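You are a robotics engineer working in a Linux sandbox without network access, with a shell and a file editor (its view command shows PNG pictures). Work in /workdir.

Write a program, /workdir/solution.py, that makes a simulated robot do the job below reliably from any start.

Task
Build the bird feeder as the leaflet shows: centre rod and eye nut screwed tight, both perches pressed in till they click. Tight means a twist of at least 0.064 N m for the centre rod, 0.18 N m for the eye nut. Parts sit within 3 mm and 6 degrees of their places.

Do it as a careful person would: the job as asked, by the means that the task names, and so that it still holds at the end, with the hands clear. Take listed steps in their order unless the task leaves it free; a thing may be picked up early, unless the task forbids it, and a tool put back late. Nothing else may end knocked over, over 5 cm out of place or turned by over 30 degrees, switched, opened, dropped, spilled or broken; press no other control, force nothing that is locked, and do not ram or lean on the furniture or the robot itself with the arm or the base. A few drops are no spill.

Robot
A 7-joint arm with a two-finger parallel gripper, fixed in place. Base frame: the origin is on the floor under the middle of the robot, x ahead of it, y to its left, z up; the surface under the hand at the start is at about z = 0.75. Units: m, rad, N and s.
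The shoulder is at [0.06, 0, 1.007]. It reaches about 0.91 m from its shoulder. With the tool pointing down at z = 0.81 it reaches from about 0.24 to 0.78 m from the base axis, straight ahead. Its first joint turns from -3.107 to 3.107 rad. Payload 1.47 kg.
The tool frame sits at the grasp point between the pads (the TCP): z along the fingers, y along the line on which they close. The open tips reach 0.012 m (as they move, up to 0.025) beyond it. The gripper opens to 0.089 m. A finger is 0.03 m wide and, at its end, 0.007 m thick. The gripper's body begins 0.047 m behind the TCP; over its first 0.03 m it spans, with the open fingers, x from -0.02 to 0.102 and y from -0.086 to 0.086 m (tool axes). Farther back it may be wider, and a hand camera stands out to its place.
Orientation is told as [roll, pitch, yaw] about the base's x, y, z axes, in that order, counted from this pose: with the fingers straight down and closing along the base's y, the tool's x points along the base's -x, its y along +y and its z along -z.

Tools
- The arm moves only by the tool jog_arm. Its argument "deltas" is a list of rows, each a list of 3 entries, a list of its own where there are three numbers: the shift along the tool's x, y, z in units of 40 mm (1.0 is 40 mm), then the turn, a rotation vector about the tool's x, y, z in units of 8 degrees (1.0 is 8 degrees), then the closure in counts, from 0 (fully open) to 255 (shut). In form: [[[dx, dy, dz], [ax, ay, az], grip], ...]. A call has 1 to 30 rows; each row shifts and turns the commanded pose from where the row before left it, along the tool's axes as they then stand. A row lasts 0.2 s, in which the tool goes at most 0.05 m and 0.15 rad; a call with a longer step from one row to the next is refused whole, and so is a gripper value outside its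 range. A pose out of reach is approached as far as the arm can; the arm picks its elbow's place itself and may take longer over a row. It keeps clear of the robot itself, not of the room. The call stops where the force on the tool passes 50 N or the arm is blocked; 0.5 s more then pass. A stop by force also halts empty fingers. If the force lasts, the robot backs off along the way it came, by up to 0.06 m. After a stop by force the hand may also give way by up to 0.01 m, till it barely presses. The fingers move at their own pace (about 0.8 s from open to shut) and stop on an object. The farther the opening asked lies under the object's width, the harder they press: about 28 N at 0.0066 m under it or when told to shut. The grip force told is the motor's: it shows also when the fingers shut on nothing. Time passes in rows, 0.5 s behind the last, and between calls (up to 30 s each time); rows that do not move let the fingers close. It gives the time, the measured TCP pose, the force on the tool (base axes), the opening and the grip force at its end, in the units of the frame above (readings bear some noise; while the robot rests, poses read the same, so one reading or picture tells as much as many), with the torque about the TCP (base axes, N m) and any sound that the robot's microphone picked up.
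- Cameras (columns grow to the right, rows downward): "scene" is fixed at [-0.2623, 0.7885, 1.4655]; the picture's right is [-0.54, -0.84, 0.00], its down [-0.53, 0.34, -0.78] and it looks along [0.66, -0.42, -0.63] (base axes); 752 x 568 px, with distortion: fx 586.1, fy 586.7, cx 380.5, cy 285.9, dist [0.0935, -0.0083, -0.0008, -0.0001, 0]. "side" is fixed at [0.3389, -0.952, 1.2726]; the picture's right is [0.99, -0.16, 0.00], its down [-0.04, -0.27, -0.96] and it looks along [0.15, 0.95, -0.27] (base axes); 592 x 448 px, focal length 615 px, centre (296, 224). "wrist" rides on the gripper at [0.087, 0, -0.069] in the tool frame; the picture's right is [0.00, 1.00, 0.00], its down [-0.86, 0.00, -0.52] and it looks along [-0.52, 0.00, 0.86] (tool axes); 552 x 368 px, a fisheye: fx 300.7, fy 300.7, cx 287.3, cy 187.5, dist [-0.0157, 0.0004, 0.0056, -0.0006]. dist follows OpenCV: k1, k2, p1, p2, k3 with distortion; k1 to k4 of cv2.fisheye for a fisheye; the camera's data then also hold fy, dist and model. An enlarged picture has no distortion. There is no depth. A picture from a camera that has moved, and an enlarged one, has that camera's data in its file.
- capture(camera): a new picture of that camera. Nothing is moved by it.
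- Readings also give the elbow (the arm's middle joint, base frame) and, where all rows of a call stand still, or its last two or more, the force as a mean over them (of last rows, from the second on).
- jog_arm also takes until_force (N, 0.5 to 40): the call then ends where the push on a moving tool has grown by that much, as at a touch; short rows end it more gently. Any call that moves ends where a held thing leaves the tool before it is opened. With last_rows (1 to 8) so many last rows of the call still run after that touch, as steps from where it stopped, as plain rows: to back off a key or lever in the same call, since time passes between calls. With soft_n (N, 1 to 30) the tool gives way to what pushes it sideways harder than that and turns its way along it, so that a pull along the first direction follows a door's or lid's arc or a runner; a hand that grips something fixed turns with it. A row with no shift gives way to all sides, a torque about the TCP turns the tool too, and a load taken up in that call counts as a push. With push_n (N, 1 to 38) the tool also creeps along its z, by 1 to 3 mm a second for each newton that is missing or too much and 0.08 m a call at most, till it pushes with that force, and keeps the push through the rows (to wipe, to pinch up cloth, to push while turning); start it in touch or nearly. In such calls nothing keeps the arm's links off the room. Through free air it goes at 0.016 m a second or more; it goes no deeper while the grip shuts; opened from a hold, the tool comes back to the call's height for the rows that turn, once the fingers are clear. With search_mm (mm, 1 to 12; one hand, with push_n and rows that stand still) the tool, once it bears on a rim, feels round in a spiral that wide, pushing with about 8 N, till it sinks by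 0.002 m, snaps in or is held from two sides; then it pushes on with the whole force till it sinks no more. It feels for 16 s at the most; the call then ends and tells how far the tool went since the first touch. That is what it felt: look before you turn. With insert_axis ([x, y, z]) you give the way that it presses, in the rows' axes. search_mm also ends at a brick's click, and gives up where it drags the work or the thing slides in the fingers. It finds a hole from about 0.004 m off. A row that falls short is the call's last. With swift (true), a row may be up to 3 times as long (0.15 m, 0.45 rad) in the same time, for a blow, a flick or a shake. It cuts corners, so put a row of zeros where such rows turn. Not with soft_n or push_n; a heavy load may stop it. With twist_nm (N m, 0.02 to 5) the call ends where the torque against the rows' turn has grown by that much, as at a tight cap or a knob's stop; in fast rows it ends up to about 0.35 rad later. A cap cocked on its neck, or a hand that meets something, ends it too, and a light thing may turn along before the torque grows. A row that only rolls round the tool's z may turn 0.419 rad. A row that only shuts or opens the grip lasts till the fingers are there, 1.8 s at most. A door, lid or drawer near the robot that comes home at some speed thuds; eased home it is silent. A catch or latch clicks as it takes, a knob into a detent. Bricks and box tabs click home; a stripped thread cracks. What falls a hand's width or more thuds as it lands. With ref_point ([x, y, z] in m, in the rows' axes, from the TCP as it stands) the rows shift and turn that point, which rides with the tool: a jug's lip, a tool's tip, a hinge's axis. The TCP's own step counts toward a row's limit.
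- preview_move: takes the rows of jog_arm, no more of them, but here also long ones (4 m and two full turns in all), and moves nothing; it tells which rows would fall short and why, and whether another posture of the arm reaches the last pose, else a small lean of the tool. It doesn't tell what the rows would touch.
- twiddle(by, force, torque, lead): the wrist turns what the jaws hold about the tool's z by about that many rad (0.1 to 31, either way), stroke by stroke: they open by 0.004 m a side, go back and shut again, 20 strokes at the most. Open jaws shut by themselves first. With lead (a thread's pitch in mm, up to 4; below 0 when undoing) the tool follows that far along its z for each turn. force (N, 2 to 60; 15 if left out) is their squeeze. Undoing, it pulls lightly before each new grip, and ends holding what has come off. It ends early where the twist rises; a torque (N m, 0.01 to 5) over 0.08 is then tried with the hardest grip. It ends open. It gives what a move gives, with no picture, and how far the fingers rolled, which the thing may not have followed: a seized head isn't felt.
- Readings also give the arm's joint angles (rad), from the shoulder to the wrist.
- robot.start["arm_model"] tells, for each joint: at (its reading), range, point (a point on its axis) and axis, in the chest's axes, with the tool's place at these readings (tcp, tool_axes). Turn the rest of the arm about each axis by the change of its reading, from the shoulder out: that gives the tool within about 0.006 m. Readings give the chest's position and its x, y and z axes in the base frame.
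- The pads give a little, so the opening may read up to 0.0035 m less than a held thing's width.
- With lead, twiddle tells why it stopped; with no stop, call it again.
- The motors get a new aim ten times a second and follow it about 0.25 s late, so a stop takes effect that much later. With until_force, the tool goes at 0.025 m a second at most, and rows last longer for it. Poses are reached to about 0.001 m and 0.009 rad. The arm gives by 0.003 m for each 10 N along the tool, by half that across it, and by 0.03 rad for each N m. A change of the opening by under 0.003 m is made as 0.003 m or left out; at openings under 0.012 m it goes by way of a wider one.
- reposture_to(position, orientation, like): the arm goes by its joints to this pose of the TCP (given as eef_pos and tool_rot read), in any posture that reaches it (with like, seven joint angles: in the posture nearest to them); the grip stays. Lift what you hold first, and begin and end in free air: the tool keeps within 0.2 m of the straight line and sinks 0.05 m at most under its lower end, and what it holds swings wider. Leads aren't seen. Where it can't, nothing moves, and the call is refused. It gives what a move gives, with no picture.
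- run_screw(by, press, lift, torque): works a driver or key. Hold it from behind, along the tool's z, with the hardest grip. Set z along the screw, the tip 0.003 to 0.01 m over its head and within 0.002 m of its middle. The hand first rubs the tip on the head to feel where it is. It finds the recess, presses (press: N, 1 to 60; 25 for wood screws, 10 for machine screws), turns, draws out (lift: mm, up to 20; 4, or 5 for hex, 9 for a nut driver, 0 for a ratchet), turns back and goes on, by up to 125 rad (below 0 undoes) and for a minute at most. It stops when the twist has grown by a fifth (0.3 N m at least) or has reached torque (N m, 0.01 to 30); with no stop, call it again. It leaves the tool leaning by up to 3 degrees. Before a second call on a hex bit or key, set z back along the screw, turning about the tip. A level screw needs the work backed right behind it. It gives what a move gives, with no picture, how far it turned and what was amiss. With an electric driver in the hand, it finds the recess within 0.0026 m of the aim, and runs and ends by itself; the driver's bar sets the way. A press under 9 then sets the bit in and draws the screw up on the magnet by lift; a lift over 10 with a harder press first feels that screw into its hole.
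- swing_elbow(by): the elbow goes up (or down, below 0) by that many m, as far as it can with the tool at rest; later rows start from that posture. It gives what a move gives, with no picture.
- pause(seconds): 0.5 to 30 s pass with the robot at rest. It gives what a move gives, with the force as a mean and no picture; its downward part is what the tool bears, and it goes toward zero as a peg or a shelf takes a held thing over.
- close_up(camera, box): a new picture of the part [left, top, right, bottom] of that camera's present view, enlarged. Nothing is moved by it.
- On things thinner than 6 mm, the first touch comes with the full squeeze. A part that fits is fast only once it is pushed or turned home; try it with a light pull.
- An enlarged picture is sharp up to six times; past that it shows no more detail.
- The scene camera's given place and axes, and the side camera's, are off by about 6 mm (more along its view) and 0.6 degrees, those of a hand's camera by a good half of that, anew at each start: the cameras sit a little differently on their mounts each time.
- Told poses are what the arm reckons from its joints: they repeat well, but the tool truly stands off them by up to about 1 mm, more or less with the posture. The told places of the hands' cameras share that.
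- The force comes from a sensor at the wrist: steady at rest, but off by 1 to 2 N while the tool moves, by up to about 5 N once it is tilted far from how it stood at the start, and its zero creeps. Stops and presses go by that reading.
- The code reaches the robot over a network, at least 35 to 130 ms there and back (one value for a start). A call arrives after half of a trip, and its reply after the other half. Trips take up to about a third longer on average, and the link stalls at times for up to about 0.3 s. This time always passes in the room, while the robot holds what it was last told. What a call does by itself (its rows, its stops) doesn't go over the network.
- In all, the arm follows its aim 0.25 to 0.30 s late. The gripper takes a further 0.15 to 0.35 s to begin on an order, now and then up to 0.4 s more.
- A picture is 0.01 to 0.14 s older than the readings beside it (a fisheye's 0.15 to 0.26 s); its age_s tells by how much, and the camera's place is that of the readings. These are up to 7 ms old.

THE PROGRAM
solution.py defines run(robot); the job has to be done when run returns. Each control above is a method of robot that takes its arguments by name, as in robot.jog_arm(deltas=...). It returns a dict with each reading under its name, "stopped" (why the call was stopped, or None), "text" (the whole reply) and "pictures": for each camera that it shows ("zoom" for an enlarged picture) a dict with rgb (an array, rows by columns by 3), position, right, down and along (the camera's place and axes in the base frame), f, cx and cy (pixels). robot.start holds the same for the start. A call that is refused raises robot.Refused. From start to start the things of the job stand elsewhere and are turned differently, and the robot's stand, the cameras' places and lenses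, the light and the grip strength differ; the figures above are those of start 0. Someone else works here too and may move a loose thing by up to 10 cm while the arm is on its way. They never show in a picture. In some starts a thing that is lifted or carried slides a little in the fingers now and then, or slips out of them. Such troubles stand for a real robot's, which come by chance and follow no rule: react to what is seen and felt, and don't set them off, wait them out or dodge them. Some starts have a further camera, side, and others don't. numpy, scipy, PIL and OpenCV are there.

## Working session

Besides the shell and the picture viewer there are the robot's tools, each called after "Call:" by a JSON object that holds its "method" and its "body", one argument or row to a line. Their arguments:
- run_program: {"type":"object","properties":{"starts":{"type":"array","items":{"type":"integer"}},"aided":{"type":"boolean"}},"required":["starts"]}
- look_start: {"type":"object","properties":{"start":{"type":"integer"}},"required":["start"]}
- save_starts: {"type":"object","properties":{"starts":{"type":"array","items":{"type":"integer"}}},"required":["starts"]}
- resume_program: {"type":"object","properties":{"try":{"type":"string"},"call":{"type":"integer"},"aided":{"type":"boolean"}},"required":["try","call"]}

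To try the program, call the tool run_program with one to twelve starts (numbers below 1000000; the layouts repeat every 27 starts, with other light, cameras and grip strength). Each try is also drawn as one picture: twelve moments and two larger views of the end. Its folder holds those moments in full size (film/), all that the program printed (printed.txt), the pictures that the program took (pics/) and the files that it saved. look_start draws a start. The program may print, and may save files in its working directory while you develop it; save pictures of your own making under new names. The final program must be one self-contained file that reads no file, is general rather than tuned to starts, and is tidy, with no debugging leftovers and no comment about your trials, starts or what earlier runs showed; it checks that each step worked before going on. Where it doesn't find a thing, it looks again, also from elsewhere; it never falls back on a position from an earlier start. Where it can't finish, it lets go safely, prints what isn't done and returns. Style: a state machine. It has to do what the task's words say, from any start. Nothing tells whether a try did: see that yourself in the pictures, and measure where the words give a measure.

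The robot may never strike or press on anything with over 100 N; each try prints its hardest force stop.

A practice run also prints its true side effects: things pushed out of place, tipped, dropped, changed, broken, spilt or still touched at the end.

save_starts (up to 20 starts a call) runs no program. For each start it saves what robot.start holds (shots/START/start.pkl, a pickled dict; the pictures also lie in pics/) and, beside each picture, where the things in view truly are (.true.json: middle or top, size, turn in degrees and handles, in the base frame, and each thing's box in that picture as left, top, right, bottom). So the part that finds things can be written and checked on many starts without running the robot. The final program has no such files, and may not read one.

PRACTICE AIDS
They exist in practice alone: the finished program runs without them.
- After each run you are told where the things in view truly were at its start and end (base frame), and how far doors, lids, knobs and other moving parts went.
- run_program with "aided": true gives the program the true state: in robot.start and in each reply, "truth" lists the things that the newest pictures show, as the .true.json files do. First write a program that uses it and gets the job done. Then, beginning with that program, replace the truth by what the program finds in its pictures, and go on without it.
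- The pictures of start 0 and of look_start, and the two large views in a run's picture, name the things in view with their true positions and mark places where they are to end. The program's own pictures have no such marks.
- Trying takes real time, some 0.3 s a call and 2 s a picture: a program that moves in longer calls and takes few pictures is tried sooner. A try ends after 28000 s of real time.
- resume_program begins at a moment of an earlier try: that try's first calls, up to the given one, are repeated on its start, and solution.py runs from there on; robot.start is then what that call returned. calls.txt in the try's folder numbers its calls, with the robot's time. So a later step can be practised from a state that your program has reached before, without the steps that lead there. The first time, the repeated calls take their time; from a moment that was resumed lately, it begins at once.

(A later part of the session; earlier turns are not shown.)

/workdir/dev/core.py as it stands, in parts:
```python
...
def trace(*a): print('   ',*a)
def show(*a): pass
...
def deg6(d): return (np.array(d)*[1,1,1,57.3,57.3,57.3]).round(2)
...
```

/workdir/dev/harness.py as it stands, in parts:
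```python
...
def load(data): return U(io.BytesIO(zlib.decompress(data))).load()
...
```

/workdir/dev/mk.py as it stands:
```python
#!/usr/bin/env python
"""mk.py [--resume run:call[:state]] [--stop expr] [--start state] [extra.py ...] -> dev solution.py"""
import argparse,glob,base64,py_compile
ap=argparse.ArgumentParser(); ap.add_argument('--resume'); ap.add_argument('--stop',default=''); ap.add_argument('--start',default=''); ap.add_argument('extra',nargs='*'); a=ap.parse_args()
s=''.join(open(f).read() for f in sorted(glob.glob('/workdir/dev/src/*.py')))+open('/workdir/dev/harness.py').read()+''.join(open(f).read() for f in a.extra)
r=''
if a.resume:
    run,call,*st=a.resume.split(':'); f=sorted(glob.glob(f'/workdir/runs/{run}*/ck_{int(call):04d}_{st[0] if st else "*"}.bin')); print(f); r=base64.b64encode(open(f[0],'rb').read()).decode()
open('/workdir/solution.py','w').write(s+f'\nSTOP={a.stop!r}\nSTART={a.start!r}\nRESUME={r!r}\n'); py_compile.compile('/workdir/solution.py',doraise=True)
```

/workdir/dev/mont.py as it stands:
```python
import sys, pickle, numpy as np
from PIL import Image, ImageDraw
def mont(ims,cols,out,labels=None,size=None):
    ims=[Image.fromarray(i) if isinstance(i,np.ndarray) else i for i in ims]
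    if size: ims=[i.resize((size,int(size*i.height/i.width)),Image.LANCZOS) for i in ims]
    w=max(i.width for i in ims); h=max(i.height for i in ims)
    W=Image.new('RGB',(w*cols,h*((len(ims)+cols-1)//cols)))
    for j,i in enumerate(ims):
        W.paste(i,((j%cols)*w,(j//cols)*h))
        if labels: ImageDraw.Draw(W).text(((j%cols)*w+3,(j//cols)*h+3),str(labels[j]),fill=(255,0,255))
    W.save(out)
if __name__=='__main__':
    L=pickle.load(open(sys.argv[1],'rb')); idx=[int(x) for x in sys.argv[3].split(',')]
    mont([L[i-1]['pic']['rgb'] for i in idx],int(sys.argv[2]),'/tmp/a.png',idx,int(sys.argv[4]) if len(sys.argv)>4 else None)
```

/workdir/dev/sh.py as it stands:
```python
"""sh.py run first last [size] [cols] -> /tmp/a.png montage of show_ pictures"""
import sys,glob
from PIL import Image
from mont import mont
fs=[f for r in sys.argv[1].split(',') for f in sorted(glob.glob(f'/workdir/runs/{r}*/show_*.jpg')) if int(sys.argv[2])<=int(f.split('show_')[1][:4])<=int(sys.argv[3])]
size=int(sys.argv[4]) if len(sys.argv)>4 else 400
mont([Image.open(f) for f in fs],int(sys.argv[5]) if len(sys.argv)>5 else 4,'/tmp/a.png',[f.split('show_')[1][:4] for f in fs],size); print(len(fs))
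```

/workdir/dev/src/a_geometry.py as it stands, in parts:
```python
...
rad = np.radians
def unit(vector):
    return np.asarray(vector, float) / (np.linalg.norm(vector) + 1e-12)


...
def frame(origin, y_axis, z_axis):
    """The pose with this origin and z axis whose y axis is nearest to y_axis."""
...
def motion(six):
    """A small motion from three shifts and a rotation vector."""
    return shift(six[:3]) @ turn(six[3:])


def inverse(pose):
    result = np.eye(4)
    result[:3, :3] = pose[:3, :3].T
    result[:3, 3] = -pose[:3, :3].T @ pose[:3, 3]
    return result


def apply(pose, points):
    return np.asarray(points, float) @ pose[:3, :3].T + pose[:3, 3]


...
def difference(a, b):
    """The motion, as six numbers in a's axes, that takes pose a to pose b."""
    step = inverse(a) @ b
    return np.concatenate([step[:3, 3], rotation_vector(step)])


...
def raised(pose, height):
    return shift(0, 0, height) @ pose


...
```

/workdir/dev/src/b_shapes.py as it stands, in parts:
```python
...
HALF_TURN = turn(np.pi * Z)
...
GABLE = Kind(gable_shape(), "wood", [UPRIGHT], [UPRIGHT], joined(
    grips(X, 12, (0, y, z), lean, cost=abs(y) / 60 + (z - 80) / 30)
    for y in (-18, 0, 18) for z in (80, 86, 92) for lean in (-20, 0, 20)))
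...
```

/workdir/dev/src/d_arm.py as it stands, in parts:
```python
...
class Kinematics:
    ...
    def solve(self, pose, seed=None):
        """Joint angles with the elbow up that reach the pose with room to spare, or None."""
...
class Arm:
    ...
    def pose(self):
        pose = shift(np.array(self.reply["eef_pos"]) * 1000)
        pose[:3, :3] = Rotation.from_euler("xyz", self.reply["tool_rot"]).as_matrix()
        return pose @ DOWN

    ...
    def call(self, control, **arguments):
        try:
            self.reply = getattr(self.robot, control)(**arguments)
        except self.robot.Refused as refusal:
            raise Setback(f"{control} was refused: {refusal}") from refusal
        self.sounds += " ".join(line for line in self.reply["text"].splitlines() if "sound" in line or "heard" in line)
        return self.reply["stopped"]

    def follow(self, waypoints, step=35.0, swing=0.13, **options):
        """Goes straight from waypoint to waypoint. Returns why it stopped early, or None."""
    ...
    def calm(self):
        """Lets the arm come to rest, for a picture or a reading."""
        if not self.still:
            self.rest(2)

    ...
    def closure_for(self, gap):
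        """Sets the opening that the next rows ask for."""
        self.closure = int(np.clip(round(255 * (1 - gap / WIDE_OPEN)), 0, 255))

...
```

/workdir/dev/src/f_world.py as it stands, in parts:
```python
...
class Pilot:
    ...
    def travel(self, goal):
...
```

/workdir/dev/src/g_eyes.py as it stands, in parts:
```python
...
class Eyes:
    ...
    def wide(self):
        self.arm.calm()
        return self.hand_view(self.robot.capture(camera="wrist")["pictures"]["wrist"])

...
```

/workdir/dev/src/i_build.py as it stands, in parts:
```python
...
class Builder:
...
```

View /tmp/a.png

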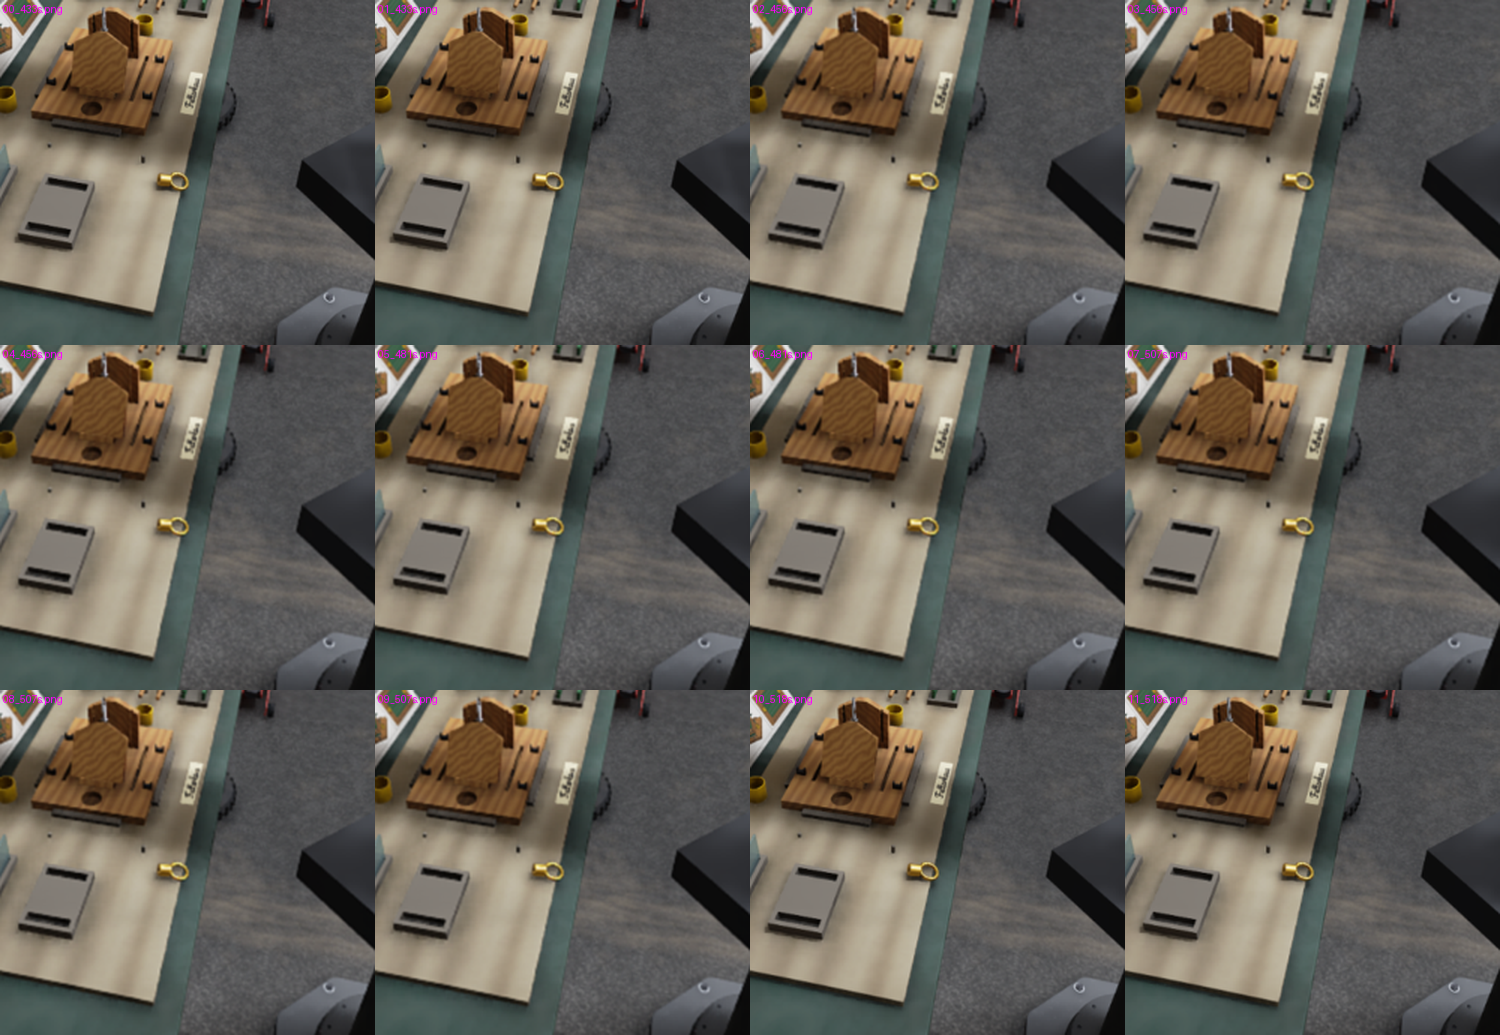

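```bash
cd /workdir/dev; cat > x2.py <<'E'

def tell(b, tag, words=("gable",)):
    r = b.eyes.robot.capture(camera="scene")
    out = []
    for t in r["truth"]:
        if any(w in t["name"] for w in words):
            out.append((t["name"][:6], apply(inverse(b.bench.board), np.array(t["centre"]) * 1000).round(1).tolist(), t.get("tilt")))
    trace(tag, b.arm.reply["clock"], out)
def probe(self):
    arm = self.arm
    trace(deg6(difference(self.bench.board, arm.pose)), arm.gap)
    for k in range(4):
        arm.call("pause", seconds=20); tell(self, "pause")
    arm.closure_for(3)
    home = self.bench.board @ frame((0, 34, 215), Y, -Z)
    if self.arm.kinematics.solve(home)[6] ** 2 > 6: home = home @ HALF_TURN
    self.pilot.travel(home); tell(self, "travel"); arm.calm()
    def log(tag): trace(tag, deg6(difference(home, arm.aim)), deg6(difference(arm.aim, arm.pose)))
    rng = np.random.default_rng(1)
    for size, ang in ((2.5, 1.3), (4, 2), (1.5, 0.8)):
      for k in range(6):
        goal = home @ motion(rng.normal(size=6) * [.5, .5, .5, .005, .005, .005])
        away = goal @ motion(np.concatenate([size * unit(rng.normal(size=3)), rad(ang) * unit(rng.normal(size=3))]))
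        arm.follow([away, goal]); arm.calm(); log(size)
      tell(self, "")
    for k in range(8):
        arm.follow([raised(arm.aim, -2.5)]); log("down")
    tell(self, "")
Builder.probe = probe
E
./mk.py --resume 013:227:locate --start probe x2.py; python - <<'E'
import json,glob
print(json.load(open(glob.glob('/workdir/shots/0/pics/*scene.true.json')[0]))['things'][1])
E
```

```text
['/workdir/runs/013_start0/ck_0227_locate.bin']
{'name': 'gable wall', 'centre': [0.23, 0.619, 0.82], 'size': [0.012, 0.09, 0.108], 'yaw': -45.0, 'tilt': 0, 'foot_top_z': [0.766, 0.874], 'box': [254, 380, 325, 439]}
```

Call:
{"method": "resume_program", "body": {
  "try": "013_start0",
  "call": 227,
  "aided": true
}}

```text
start 0: the program ran to its end; ended at 566 s after 60 calls; force stops 0; side effects: none; picture: runs/016_start0/film.png
truly, at the start (base frame, m): seed wedge middle [0.185, 0.66, 0.78], turned -163.0 degrees; gable wall middle [0.23, 0.619, 0.82], turned -45.0 degrees; clear pane middle [0.324, 0.656, 0.796], turned -45.0 degrees; trough board middle [0.59, 0.081, 0.78], turned -45.0 degrees; seed cup middle [0.56, 0.256, 0.778], turned 34.0 degrees; gable wall middle [0.286, 0.562, 0.82], turned 135.0 degrees; clear pane middle [0.352, 0.684, 0.796], turned -45.0 degrees; trough board middle [0.619, 0.11, 0.78], turned -45.0 degrees; seed cup middle [0.503, 0.565, 0.778], turned 60.0 degrees; feeder roof middle [0.776, 0.214, 0.79], turned 148.0 degrees; centre rod middle [0.276, 0.438, 0.835], turned -45.0 degrees; perch middle [0.661, 0.138, 0.775], turned -45.0 degrees; perch middle [0.687, 0.163, 0.775], turned -45.0 degrees; eye nut middle [0.215, 0.424, 0.769], turned -27.0 degrees; feeder floor middle [0.474, 0.389, 0.778], turned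 -45.0 degrees; feeder project board middle [0.47, 0.385, 0.764], turned -45.0 degrees
truly, at the end (base frame, m): seed wedge middle [0.473, 0.389, 0.786], turned 135.0 degrees; gable wall middle [0.446, 0.416, 0.828], turned -46.0 degrees; clear pane middle [0.324, 0.656, 0.796], turned -45.0 degrees; trough board middle [0.59, 0.081, 0.78], turned -45.0 degrees; seed cup middle [0.56, 0.256, 0.778], turned 34.0 degrees; gable wall middle [0.512, 0.35, 0.822], turned 135.0 degrees; clear pane middle [0.352, 0.685, 0.796], turned -45.0 degrees; trough board middle [0.619, 0.11, 0.78], turned -45.0 degrees; seed cup middle [0.503, 0.565, 0.778], turned 60.0 degrees; feeder roof middle [0.776, 0.214, 0.79], turned 148.0 degrees; centre rod middle [0.473, 0.389, 0.842], turned -121.0 degrees; perch middle [0.661, 0.138, 0.775], turned -45.0 degrees; perch middle [0.687, 0.163, 0.775], turned -45.0 degrees; eye nut middle [0.215, 0.424, 0.769], turned -27.0 degrees; feeder floor middle [0.473, 0.389, 0.778], turned -45.0 degrees; feeder project board middle [0.47, 0.385, 0.764], turned -45.0 degrees
```

```bash
cd /workdir/runs; cat 016*/trace.txt | sed 's/  */ /g' | cut -c1-150
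```

```text
 [227] t=422 probe first pane
 [ -7.74 68.58 220.71 155.85 81.32 -12.53] 16.00
 pause 453.70 [('gable ', [-36.0, 0.4, 66.1], 29), ('gable ', [57.3, 0.6, 60.1], 0)]
 pause 474.30 [('gable ', [-36.0, 0.4, 66.1], 29), ('gable ', [57.3, 0.6, 60.1], 0)]
 pause 494.90 [('gable ', [-36.0, 0.4, 66.1], 29), ('gable ', [57.3, 0.6, 60.1], 0)]
 pause 515.60 [('gable ', [-36.0, 0.4, 66.1], 29), ('gable ', [57.3, 0.6, 60.1], 0)]
 travel 521.70 [('gable ', [-36.0, 0.4, 66.1], 29), ('gable ', [57.3, 0.6, 60.1], 0)]
 2.50 [ 0.17 0.41 0.17 -0.37 0.26 0.13] [-0.22 0.88 0.45 -0.28 -0.14 -0.06]
 2.50 [-0.37 -0.08 -0.24 0.17 0.01 -0.08] [-0.88 0.18 -0.15 -0.31 -0.12 0.27]
 2.50 [-1.36 -0.94 -0.09 -0.12 0.06 0.06] [-0.25 -0.02 -0.1 -0.02 -0.17 0.12]
 2.50 [-0.26 -0.82 0.08 0.03 -0.35 -0.2 ] [-0.5 0.57 -0.17 -0.23 -0.22 -0.13]
 2.50 [ 0.3 0.45 0.16 -0.23 0.21 -0.14] [-0.55 0.07 0.05 -0.19 0.03 -0.07]
 2.50 [ 0.03 0.14 -0.49 -0.32 0.06 -0.13] [-0.78 0.59 0.2 -0.23 0.12 0.03]
 535.00 [('gable ', [-36.0, 0.4, 66.1], 29), ('gable ', [57.3, 0.6, 60.1], 0)]
 4 [-0.41 0.38 0.13 0.26 -0.1 -0.42] [ 0.01 0.43 -0.02 -0.4 -0.3 0.09]
 4 [ 0.44 0.34 -0.32 -0. 0.13 0.13] [-0.41 0.32 0.13 -0.03 -0.12 -0.01]
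 4 [-0.07 0.02 -0.71 0.1 -0.19 0.25] [-0.26 0.29 0.02 -0.01 -0.04 -0.18]
 4 [ 0.88 -0.06 -0.34 0.04 -0.05 0.24] [-0.21 0.5 0.25 -0.3 -0.23 0.11]
 4 [ 0.76 -0.76 -1.23 0.18 0.73 -0.29] [-0.31 0.57 -0.16 -0.15 0.02 0.13]
 4 [-0.2 0.14 -0.09 -0.24 -0.09 -0.27] [ 0.16 0.31 0.3 -0.07 -0.08 0.11]
 547.20 [('gable ', [-36.0, 0.4, 66.1], 29), ('gable ', [57.3, 0.6, 60.1], 0)]
 1.50 [ 0.26 -0.21 -0.11 0.12 0.08 -0.33] [-0.23 0.73 0.12 -0.38 -0.25 0.17]
 1.50 [-0.59 0.08 -1.07 -0. 0.26 -0.07] [-0.31 0.37 0.38 -0.14 -0.08 0.02]
 1.50 [-0.3 -0.06 -0.04 0.03 -0.01 0.05] [-0.67 0.44 0.04 -0.46 -0.22 0.08]
 1.50 [ 0.25 0.08 -0.47 0.82 0.25 -0.33] [-0.29 0.22 -0.03 -0.16 -0.25 -0. ]
 1.50 [ 0.48 -1.36 0.02 -0.46 0.32 0.05] [-0.25 -0.32 0.08 -0.19 -0.03 -0.03]
 1.50 [-0.34 -0.01 -0.63 0.53 -0.28 -0.08] [-0.06 0.11 0.34 -0.33 -0.18 0.16]
 559.40 [('gable ', [-36.0, 0.4, 66.1], 29), ('gable ', [57.3, 0.6, 60.1], 0)]
 down [-0.34 -0.01 1.87 0.53 -0.28 -0.08] [ 0.15 0.03 -0.26 -0.33 -0.12 0.16]
 down [-0.34 -0.01 4.37 0.53 -0.28 -0.08] [-0.06 0.25 -0.16 -0.33 -0.12 0.16]
 down [-0.34 -0.01 6.87 0.53 -0.28 -0.08] [-0.2 -0.03 0.04 -0.33 -0.12 0.16]
 down [-0.34 -0.01 9.37 0.53 -0.28 -0.08] [-0.13 -0.25 0.04 -0.33 -0.12 0.16]
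 down [-0.34 -0.01 11.87 0.53 -0.28 -0.08] [-0.35 -0.18 -0.15 -0.33 -0.12 0.16]
 down [-0.34 -0. 14.37 0.53 -0.28 -0.08] [-0.49 0.1 -0.36 -0.33 -0.12 0.16]
 down [-0.34 -0. 16.87 0.53 -0.28 -0.08] [-0.2 0.11 0.14 -0.33 -0.12 0.16]
 down [-0.33 -0. 19.37 0.53 -0.28 -0.08] [-0.28 0.03 -0.36 -0.33 -0.12 0.16]
 566.00 [('gable ', [-36.0, 0.4, 66.1], 29), ('gable ', [57.3, 0.6, 60.1], 0)]
 end 566.00
```

```bash
cd /workdir/dev; python - <<'E'
s=open('x2.py').read(); s=s[:s.index('def probe')]
open('x0.py','w').write(s)
E
cat > x2.py <<'E'

def probe(self):
    arm = self.arm
    for k in range(14):
        tell(self, "pause", ("gable", "floor")); 
        if k % 2 == 0: show([self.eyes.wide()], GABLE.shape, self.bench.pose(self.bench.parts[3]))
        arm.call("pause", seconds=1)
Builder.probe = probe
E
./mk.py --resume 013:227:locate --start probe x0.py x2.py
```

```text
['/workdir/runs/013_start0/ck_0227_locate.bin']
```

Call:
{"method": "resume_program", "body": {
  "try": "013_start0",
  "call": 227,
  "aided": true
}}

```text
start 0: the program ran to its end; ended at 457 s after 35 calls; force stops 0; side effects: none; picture: runs/017_start0/film.png
truly, at the start (base frame, m): seed wedge middle [0.185, 0.66, 0.78], turned -163.0 degrees; gable wall middle [0.23, 0.619, 0.82], turned -45.0 degrees; clear pane middle [0.324, 0.656, 0.796], turned -45.0 degrees; trough board middle [0.59, 0.081, 0.78], turned -45.0 degrees; seed cup middle [0.56, 0.256, 0.778], turned 34.0 degrees; gable wall middle [0.286, 0.562, 0.82], turned 135.0 degrees; clear pane middle [0.352, 0.684, 0.796], turned -45.0 degrees; trough board middle [0.619, 0.11, 0.78], turned -45.0 degrees; seed cup middle [0.503, 0.565, 0.778], turned 60.0 degrees; feeder roof middle [0.776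, 0.214, 0.79], turned 148.0 degrees; centre rod middle [0.276, 0.438, 0.835], turned -45.0 degrees; perch middle [0.661, 0.138, 0.775], turned -45.0 degrees; perch middle [0.687, 0.163, 0.775], turned -45.0 degrees; eye nut middle [0.215, 0.424, 0.769], turned -27.0 degrees; feeder floor middle [0.474, 0.389, 0.778], turned -45.0 degrees; feeder project board middle [0.47, 0.385, 0.764], turned -45.0 degrees
truly, at the end (base frame, m): seed wedge middle [0.473, 0.389, 0.786], turned 135.0 degrees; gable wall middle [0.446, 0.416, 0.828], turned -46.0 degrees; clear pane middle [0.324, 0.656, 0.796], turned -45.0 degrees; trough board middle [0.59, 0.081, 0.78], turned -45.0 degrees; seed cup middle [0.56, 0.256, 0.778], turned 34.0 degrees; gable wall middle [0.512, 0.35, 0.822], turned 135.0 degrees; clear pane middle [0.352, 0.685, 0.796], turned -45.0 degrees; trough board middle [0.619, 0.11, 0.78], turned -45.0 degrees; seed cup middle [0.503, 0.565, 0.778], turned 60.0 degrees; feeder roof middle [0.776, 0.214, 0.79], turned 148.0 degrees; centre rod middle [0.473, 0.389, 0.842], turned -121.0 degrees; perch middle [0.661, 0.138, 0.775], turned -45.0 degrees; perch middle [0.687, 0.163, 0.775], turned -45.0 degrees; eye nut middle [0.215, 0.424, 0.769], turned -27.0 degrees; feeder floor middle [0.473, 0.389, 0.778], turned -45.0 degrees; feeder project board middle [0.47, 0.385, 0.764], turned -45.0 degrees
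```

```bash
cd /workdir/runs; cat 017*/trace.txt | sed 's/  */ /g' | cut -c1-150; cd ../dev; python sh.py 017 0 999 500 3
```

```text
 [227] t=422 probe first pane
 pause 422.30 [('gable ', [-36.0, 0.4, 66.1], 29), ('gable ', [57.3, 0.6, 60.1], 0), ('feeder', [2.2, 0.5, 16.1], 0)]
 pause 434.90 [('gable ', [-36.0, 0.4, 66.1], 29), ('gable ', [57.3, 0.6, 60.1], 0), ('feeder', [2.2, 0.5, 16.1], 0)]
 pause 436.50 [('gable ', [-36.0, 0.4, 66.1], 29), ('gable ', [57.3, 0.6, 60.1], 0), ('feeder', [2.2, 0.5, 16.1], 0)]
 pause 438.20 [('gable ', [-36.0, 0.4, 66.1], 29), ('gable ', [57.3, 0.6, 60.1], 0), ('feeder', [2.2, 0.5, 16.1], 0)]
 pause 439.90 [('gable ', [-36.0, 0.4, 66.1], 29), ('gable ', [57.3, 0.6, 60.1], 0), ('feeder', [2.2, 0.5, 16.1], 0)]
 pause 441.60 [('gable ', [-36.0, 0.4, 66.1], 29), ('gable ', [57.3, 0.6, 60.1], 0), ('feeder', [2.2, 0.5, 16.1], 0)]
 pause 443.20 [('gable ', [-36.0, 0.4, 66.1], 29), ('gable ', [57.3, 0.6, 60.1], 0), ('feeder', [2.2, 0.5, 16.1], 0)]
 pause 445.00 [('gable ', [-36.0, 0.4, 66.1], 29), ('gable ', [57.3, 0.6, 60.1], 0), ('feeder', [2.2, 0.5, 16.1], 0)]
 pause 446.60 [('gable ', [-36.0, 0.4, 66.1], 29), ('gable ', [57.3, 0.6, 60.1], 0), ('feeder', [2.2, 0.5, 16.1], 0)]
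 pause 448.30 [('gable ', [-36.0, 0.4, 66.1], 29), ('gable ', [57.3, 0.6, 60.1], 0), ('feeder', [2.2, 0.5, 16.1], 0)]
 pause 450.00 [('gable ', [-36.0, 0.4, 66.1], 29), ('gable ', [57.3, 0.6, 60.1], 0), ('feeder', [2.2, 0.5, 16.1], 0)]
 pause 451.70 [('gable ', [-36.0, 0.4, 66.1], 29), ('gable ', [57.3, 0.6, 60.1], 0), ('feeder', [2.2, 0.5, 16.1], 0)]
 pause 453.30 [('gable ', [-36.0, 0.4, 66.1], 29), ('gable ', [57.3, 0.6, 60.1], 0), ('feeder', [2.2, 0.5, 16.1], 0)]
 pause 455.10 [('gable ', [-36.0, 0.4, 66.1], 29), ('gable ', [57.3, 0.6, 60.1], 0), ('feeder', [2.2, 0.5, 16.1], 0)]
 end 456.70
7
```

View /tmp/a.png

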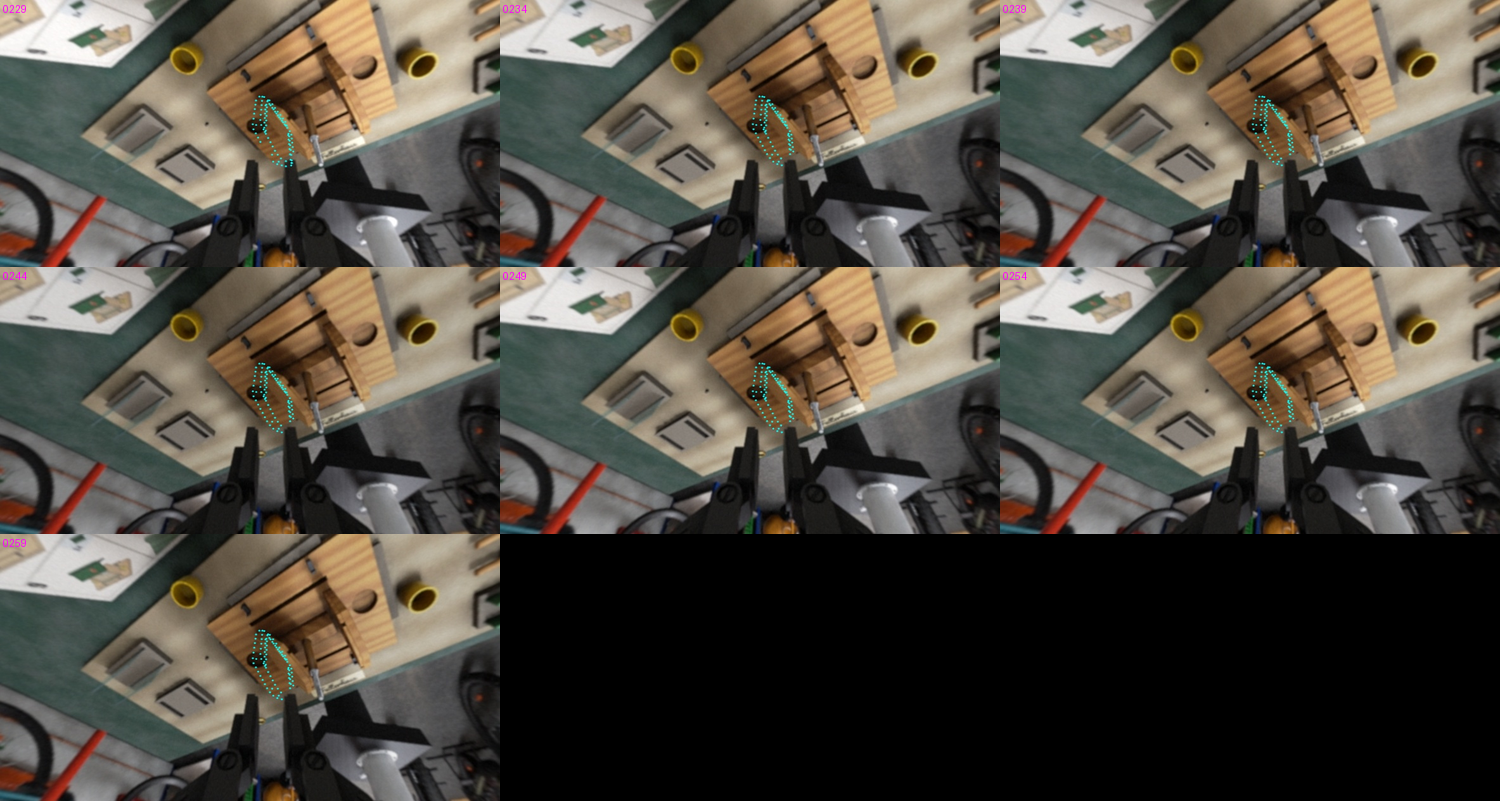

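```bash
cd /workdir/runs; sed -n 218,232p 017*/calls.txt; sed -n 218,232p 013*/calls.txt;  tail -8 013*/replies.txt | cut -c1-330; ls 017*/pics | head; cat 017*/printed.txt | head
```

```text
218 405.4 s close_up
219 406.6 s jog_arm
220 407.6 s jog_arm
221 409.0 s jog_arm
222 415.7 s jog_arm
223 417.0 s jog_arm
224 418.4 s jog_arm
225 419.8 s jog_arm
226 422.3 s jog_arm
227 433.0 s close_up
228 433.2 s capture
229 433.3 s capture
230 434.9 s pause
231 434.9 s capture
232 436.5 s pause
218 405.4 s close_up
219 406.6 s jog_arm
220 407.6 s jog_arm
221 409.0 s jog_arm
222 415.7 s jog_arm
223 417.0 s jog_arm
224 418.4 s jog_arm
225 419.8 s jog_arm
226 422.3 s jog_arm
227 422.4 s close_up
220 jog_arm {} 2 clock: 407.6 | eef_pos: [0.4183, 0.4175, 0.8899] | tool_rot: [-0.004, 0.002, -2.351] | wrist_force: [0.4, 0.0, -0.5] | mean force: [0.33, -0.08, -0.53] | moment: [-0.01, 0.07, 0.02] | finger_gap: 0.012 | grip_force: 27.8 | joint angles: [1.419, 0.41, -0.635, 1.824, 0.29, 0.998, -0.126] | elbow: [0.1139, 0.1491, 
221 jog_arm {'until_force': 5} 5 clock: 409.0 | eef_pos: [0.4187, 0.418, 0.886] | tool_rot: [-0.004, 0.003, -2.351] | wrist_force: [-0.1, -0.1, -0.2] | moment: [0.1, 0.0, 0.02] | finger_gap: 0.012 | grip_force: 27.7 | joint angles: [1.412, 0.415, -0.628, 1.826, 0.291, 0.99, -0.127] | elbow: [0.115, 0.15, 1.258] | joints allow a 
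222 jog_arm {'push_n': 10, 'search_mm': 3, 'insert_axis': [-0.002999995500001902, 0.003999971333403366, 0.9999875000500416]} 3 clock: 415.7 | eef_pos: [0.42, 0.4162, 0.8736] | tool_rot: [0.0, -0.005, -2.354] | wrist_force: [-0.1, -0.9, 1.2] | mean force: [-0.39, -0.72, 6.46] | moment: [0.05, 0.02, 0.02] | finger_gap: 0.012 | gri
223 jog_arm {} 1 clock: 417.0 | eef_pos: [0.42, 0.4162, 0.8735] | tool_rot: [0.0, -0.005, -2.354] | wrist_force: [0.2, -0.3, 0.0] | mean force: [0.21, -0.49, 0.25] | moment: [0.04, 0.04, 0.02] | finger_gap: 0.016 | grip_force: 0.1 | joint angles: [1.389, 0.435, -0.606, 1.833, 0.295, 0.972, -0.129] | elbow: [0.1189, 0.154, 1.2551
224 jog_arm {} 4 clock: 418.4 | eef_pos: [0.4203, 0.4164, 0.8831] | tool_rot: [0.0, -0.005, -2.354] | wrist_force: [0.5, -0.5, -0.3] | moment: [0.06, 0.09, 0.01] | finger_gap: 0.016 | grip_force: 0.1 | joint angles: [1.391, 0.421, -0.609, 1.82, 0.283, 0.993, -0.12] | elbow: [0.1182, 0.1508, 1.257] | joints allow a turn about the
225 jog_arm {} 4 clock: 419.8 | eef_pos: [0.4207, 0.4156, 0.9135] | tool_rot: [0.0, -0.005, -2.354] | wrist_force: [0.3, 0.2, -0.3] | moment: [-0.04, 0.07, 0.0] | finger_gap: 0.016 | grip_force: 0.0 | joint angles: [1.393, 0.379, -0.616, 1.784, 0.248, 1.063, -0.099] | elbow: [0.1161, 0.1411, 1.2631] | joints allow a turn about t
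226 jog_arm {} 9 clock: 422.3 | eef_pos: [0.5143, 0.4441, 0.9826] | tool_rot: [-0.007, -0.157, -2.967] | wrist_force: [0.5, -0.4, -0.6] | moment: [0.04, 0.09, 0.01] | finger_gap: 0.016 | grip_force: 0.0 | joint angles: [0.986, 0.852, -0.576, 0.81, 0.492, 1.71, 0.414] | elbow: [0.2208, 0.192, 1.1672] | joints allow a turn about t
227 close_up {'camera': 'wrist', 'box': [201, 105, 370, 274]} 0 3.08 times; it has an f, cx and cy of its own
270_zoom.json
270_zoom.png
271_scene.json
271_scene.png
272_wrist.json
272_wrist.png
274_scene.json
274_scene.png
276_scene.json
276_scene.png
```

```bash
cd /workdir/runs; sed -n 122,127p 013*/calls.txt; echo; sed -n 34,39p 012*/calls.txt; echo;  sed -n 122,127p 012*/calls.txt; echo; sed -n 225,230p 014*/calls.txt; echo; sed -n 225,230p 016*/calls.txt; python - <<'E'
import glob,sys
sys.path.insert(0,'/workdir/dev')
from PIL import Image
from mont import mont
fs=sorted(glob.glob('/workdir/runs/017*/pics/27[01]*.png'))+sorted(glob.glob('/workdir/runs/013*/pics/*.png'))[-1:]+['/workdir/runs/013_start0/film/11_422s.png']
print(fs)
mont([Image.open(f) for f in fs],2,'/tmp/a.png',[f[14:] for f in fs],700)
E
```

```text
122 259.7 s jog_arm
123 260.7 s jog_arm
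124 260.8 s close_up
125 264.9 s jog_arm
126 265.7 s jog_arm
127 266.7 s jog_arm

34 65.1 s jog_arm
35 71.8 s jog_arm
36 74.2 s jog_arm
37 75.3 s jog_arm
38 75.3 s close_up
39 76.4 s jog_arm

122 253.1 s jog_arm
123 254.1 s jog_arm
124 254.2 s close_up

225 430.5 s jog_arm
226 433.0 s jog_arm
227 433.0 s close_up
228 436.0 s jog_arm
229 436.8 s jog_arm
230 437.8 s jog_arm

225 419.8 s jog_arm
226 422.3 s jog_arm
227 433.0 s close_up
228 453.7 s pause
229 453.7 s capture
230 474.3 s pause
['/workdir/runs/017_start0/pics/270_zoom.png', '/workdir/runs/017_start0/pics/271_scene.png', '/workdir/runs/013_start0/pics/268_zoom.png', '/workdir/runs/013_start0/film/11_422s.png']
```

View /tmp/a.png

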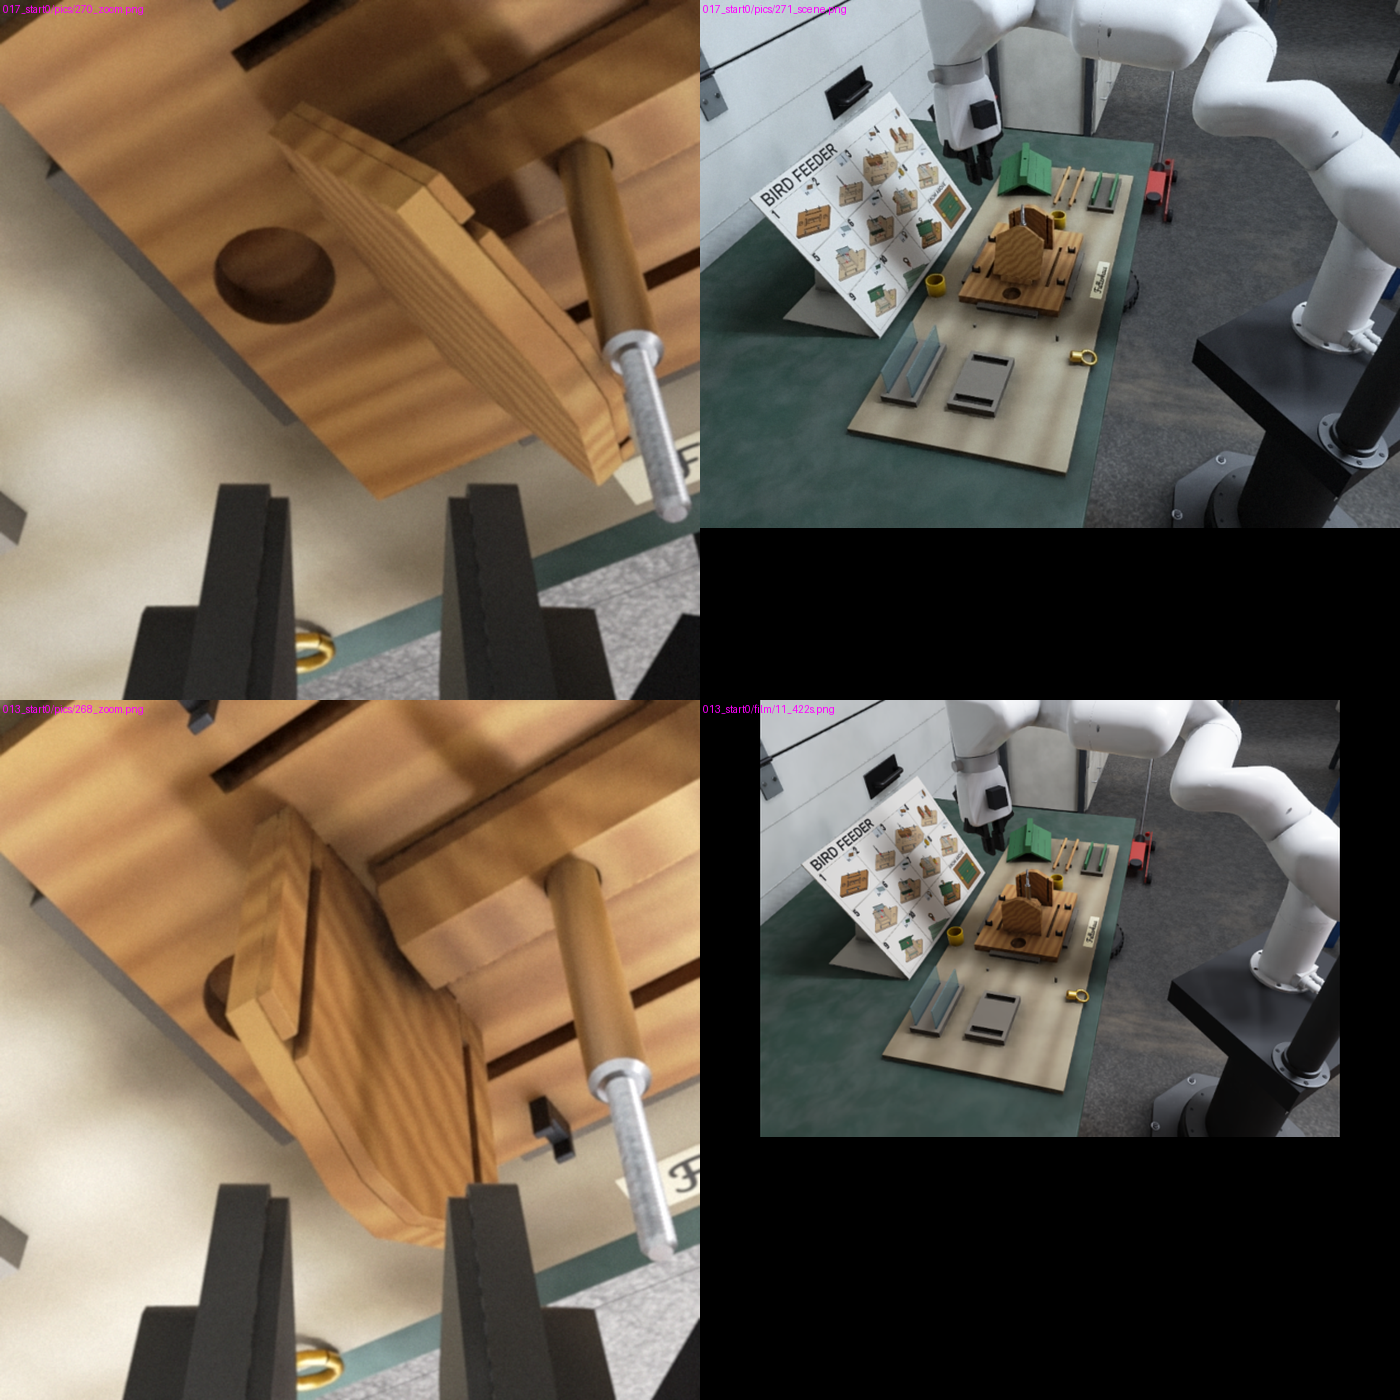

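```bash
cd /workdir/runs; paste <(sed -n '1,227p' 013*/calls.txt) <(sed -n '1,227p' 014*/calls.txt) | awk '{d=$6-$2; if (d-p>0.15||p-d>0.15) print $0, d; p=d}' | head -50
```

```text
221 409.0 s jog_arm	221 408.8 s jog_arm -0.2
222 415.7 s jog_arm	222 426.0 s jog_arm 10.3
223 417.0 s jog_arm	223 427.6 s jog_arm 10.6
```

```bash
cd /workdir/dev; python sh.py 014 309 328 520 3
```

```text
5
```

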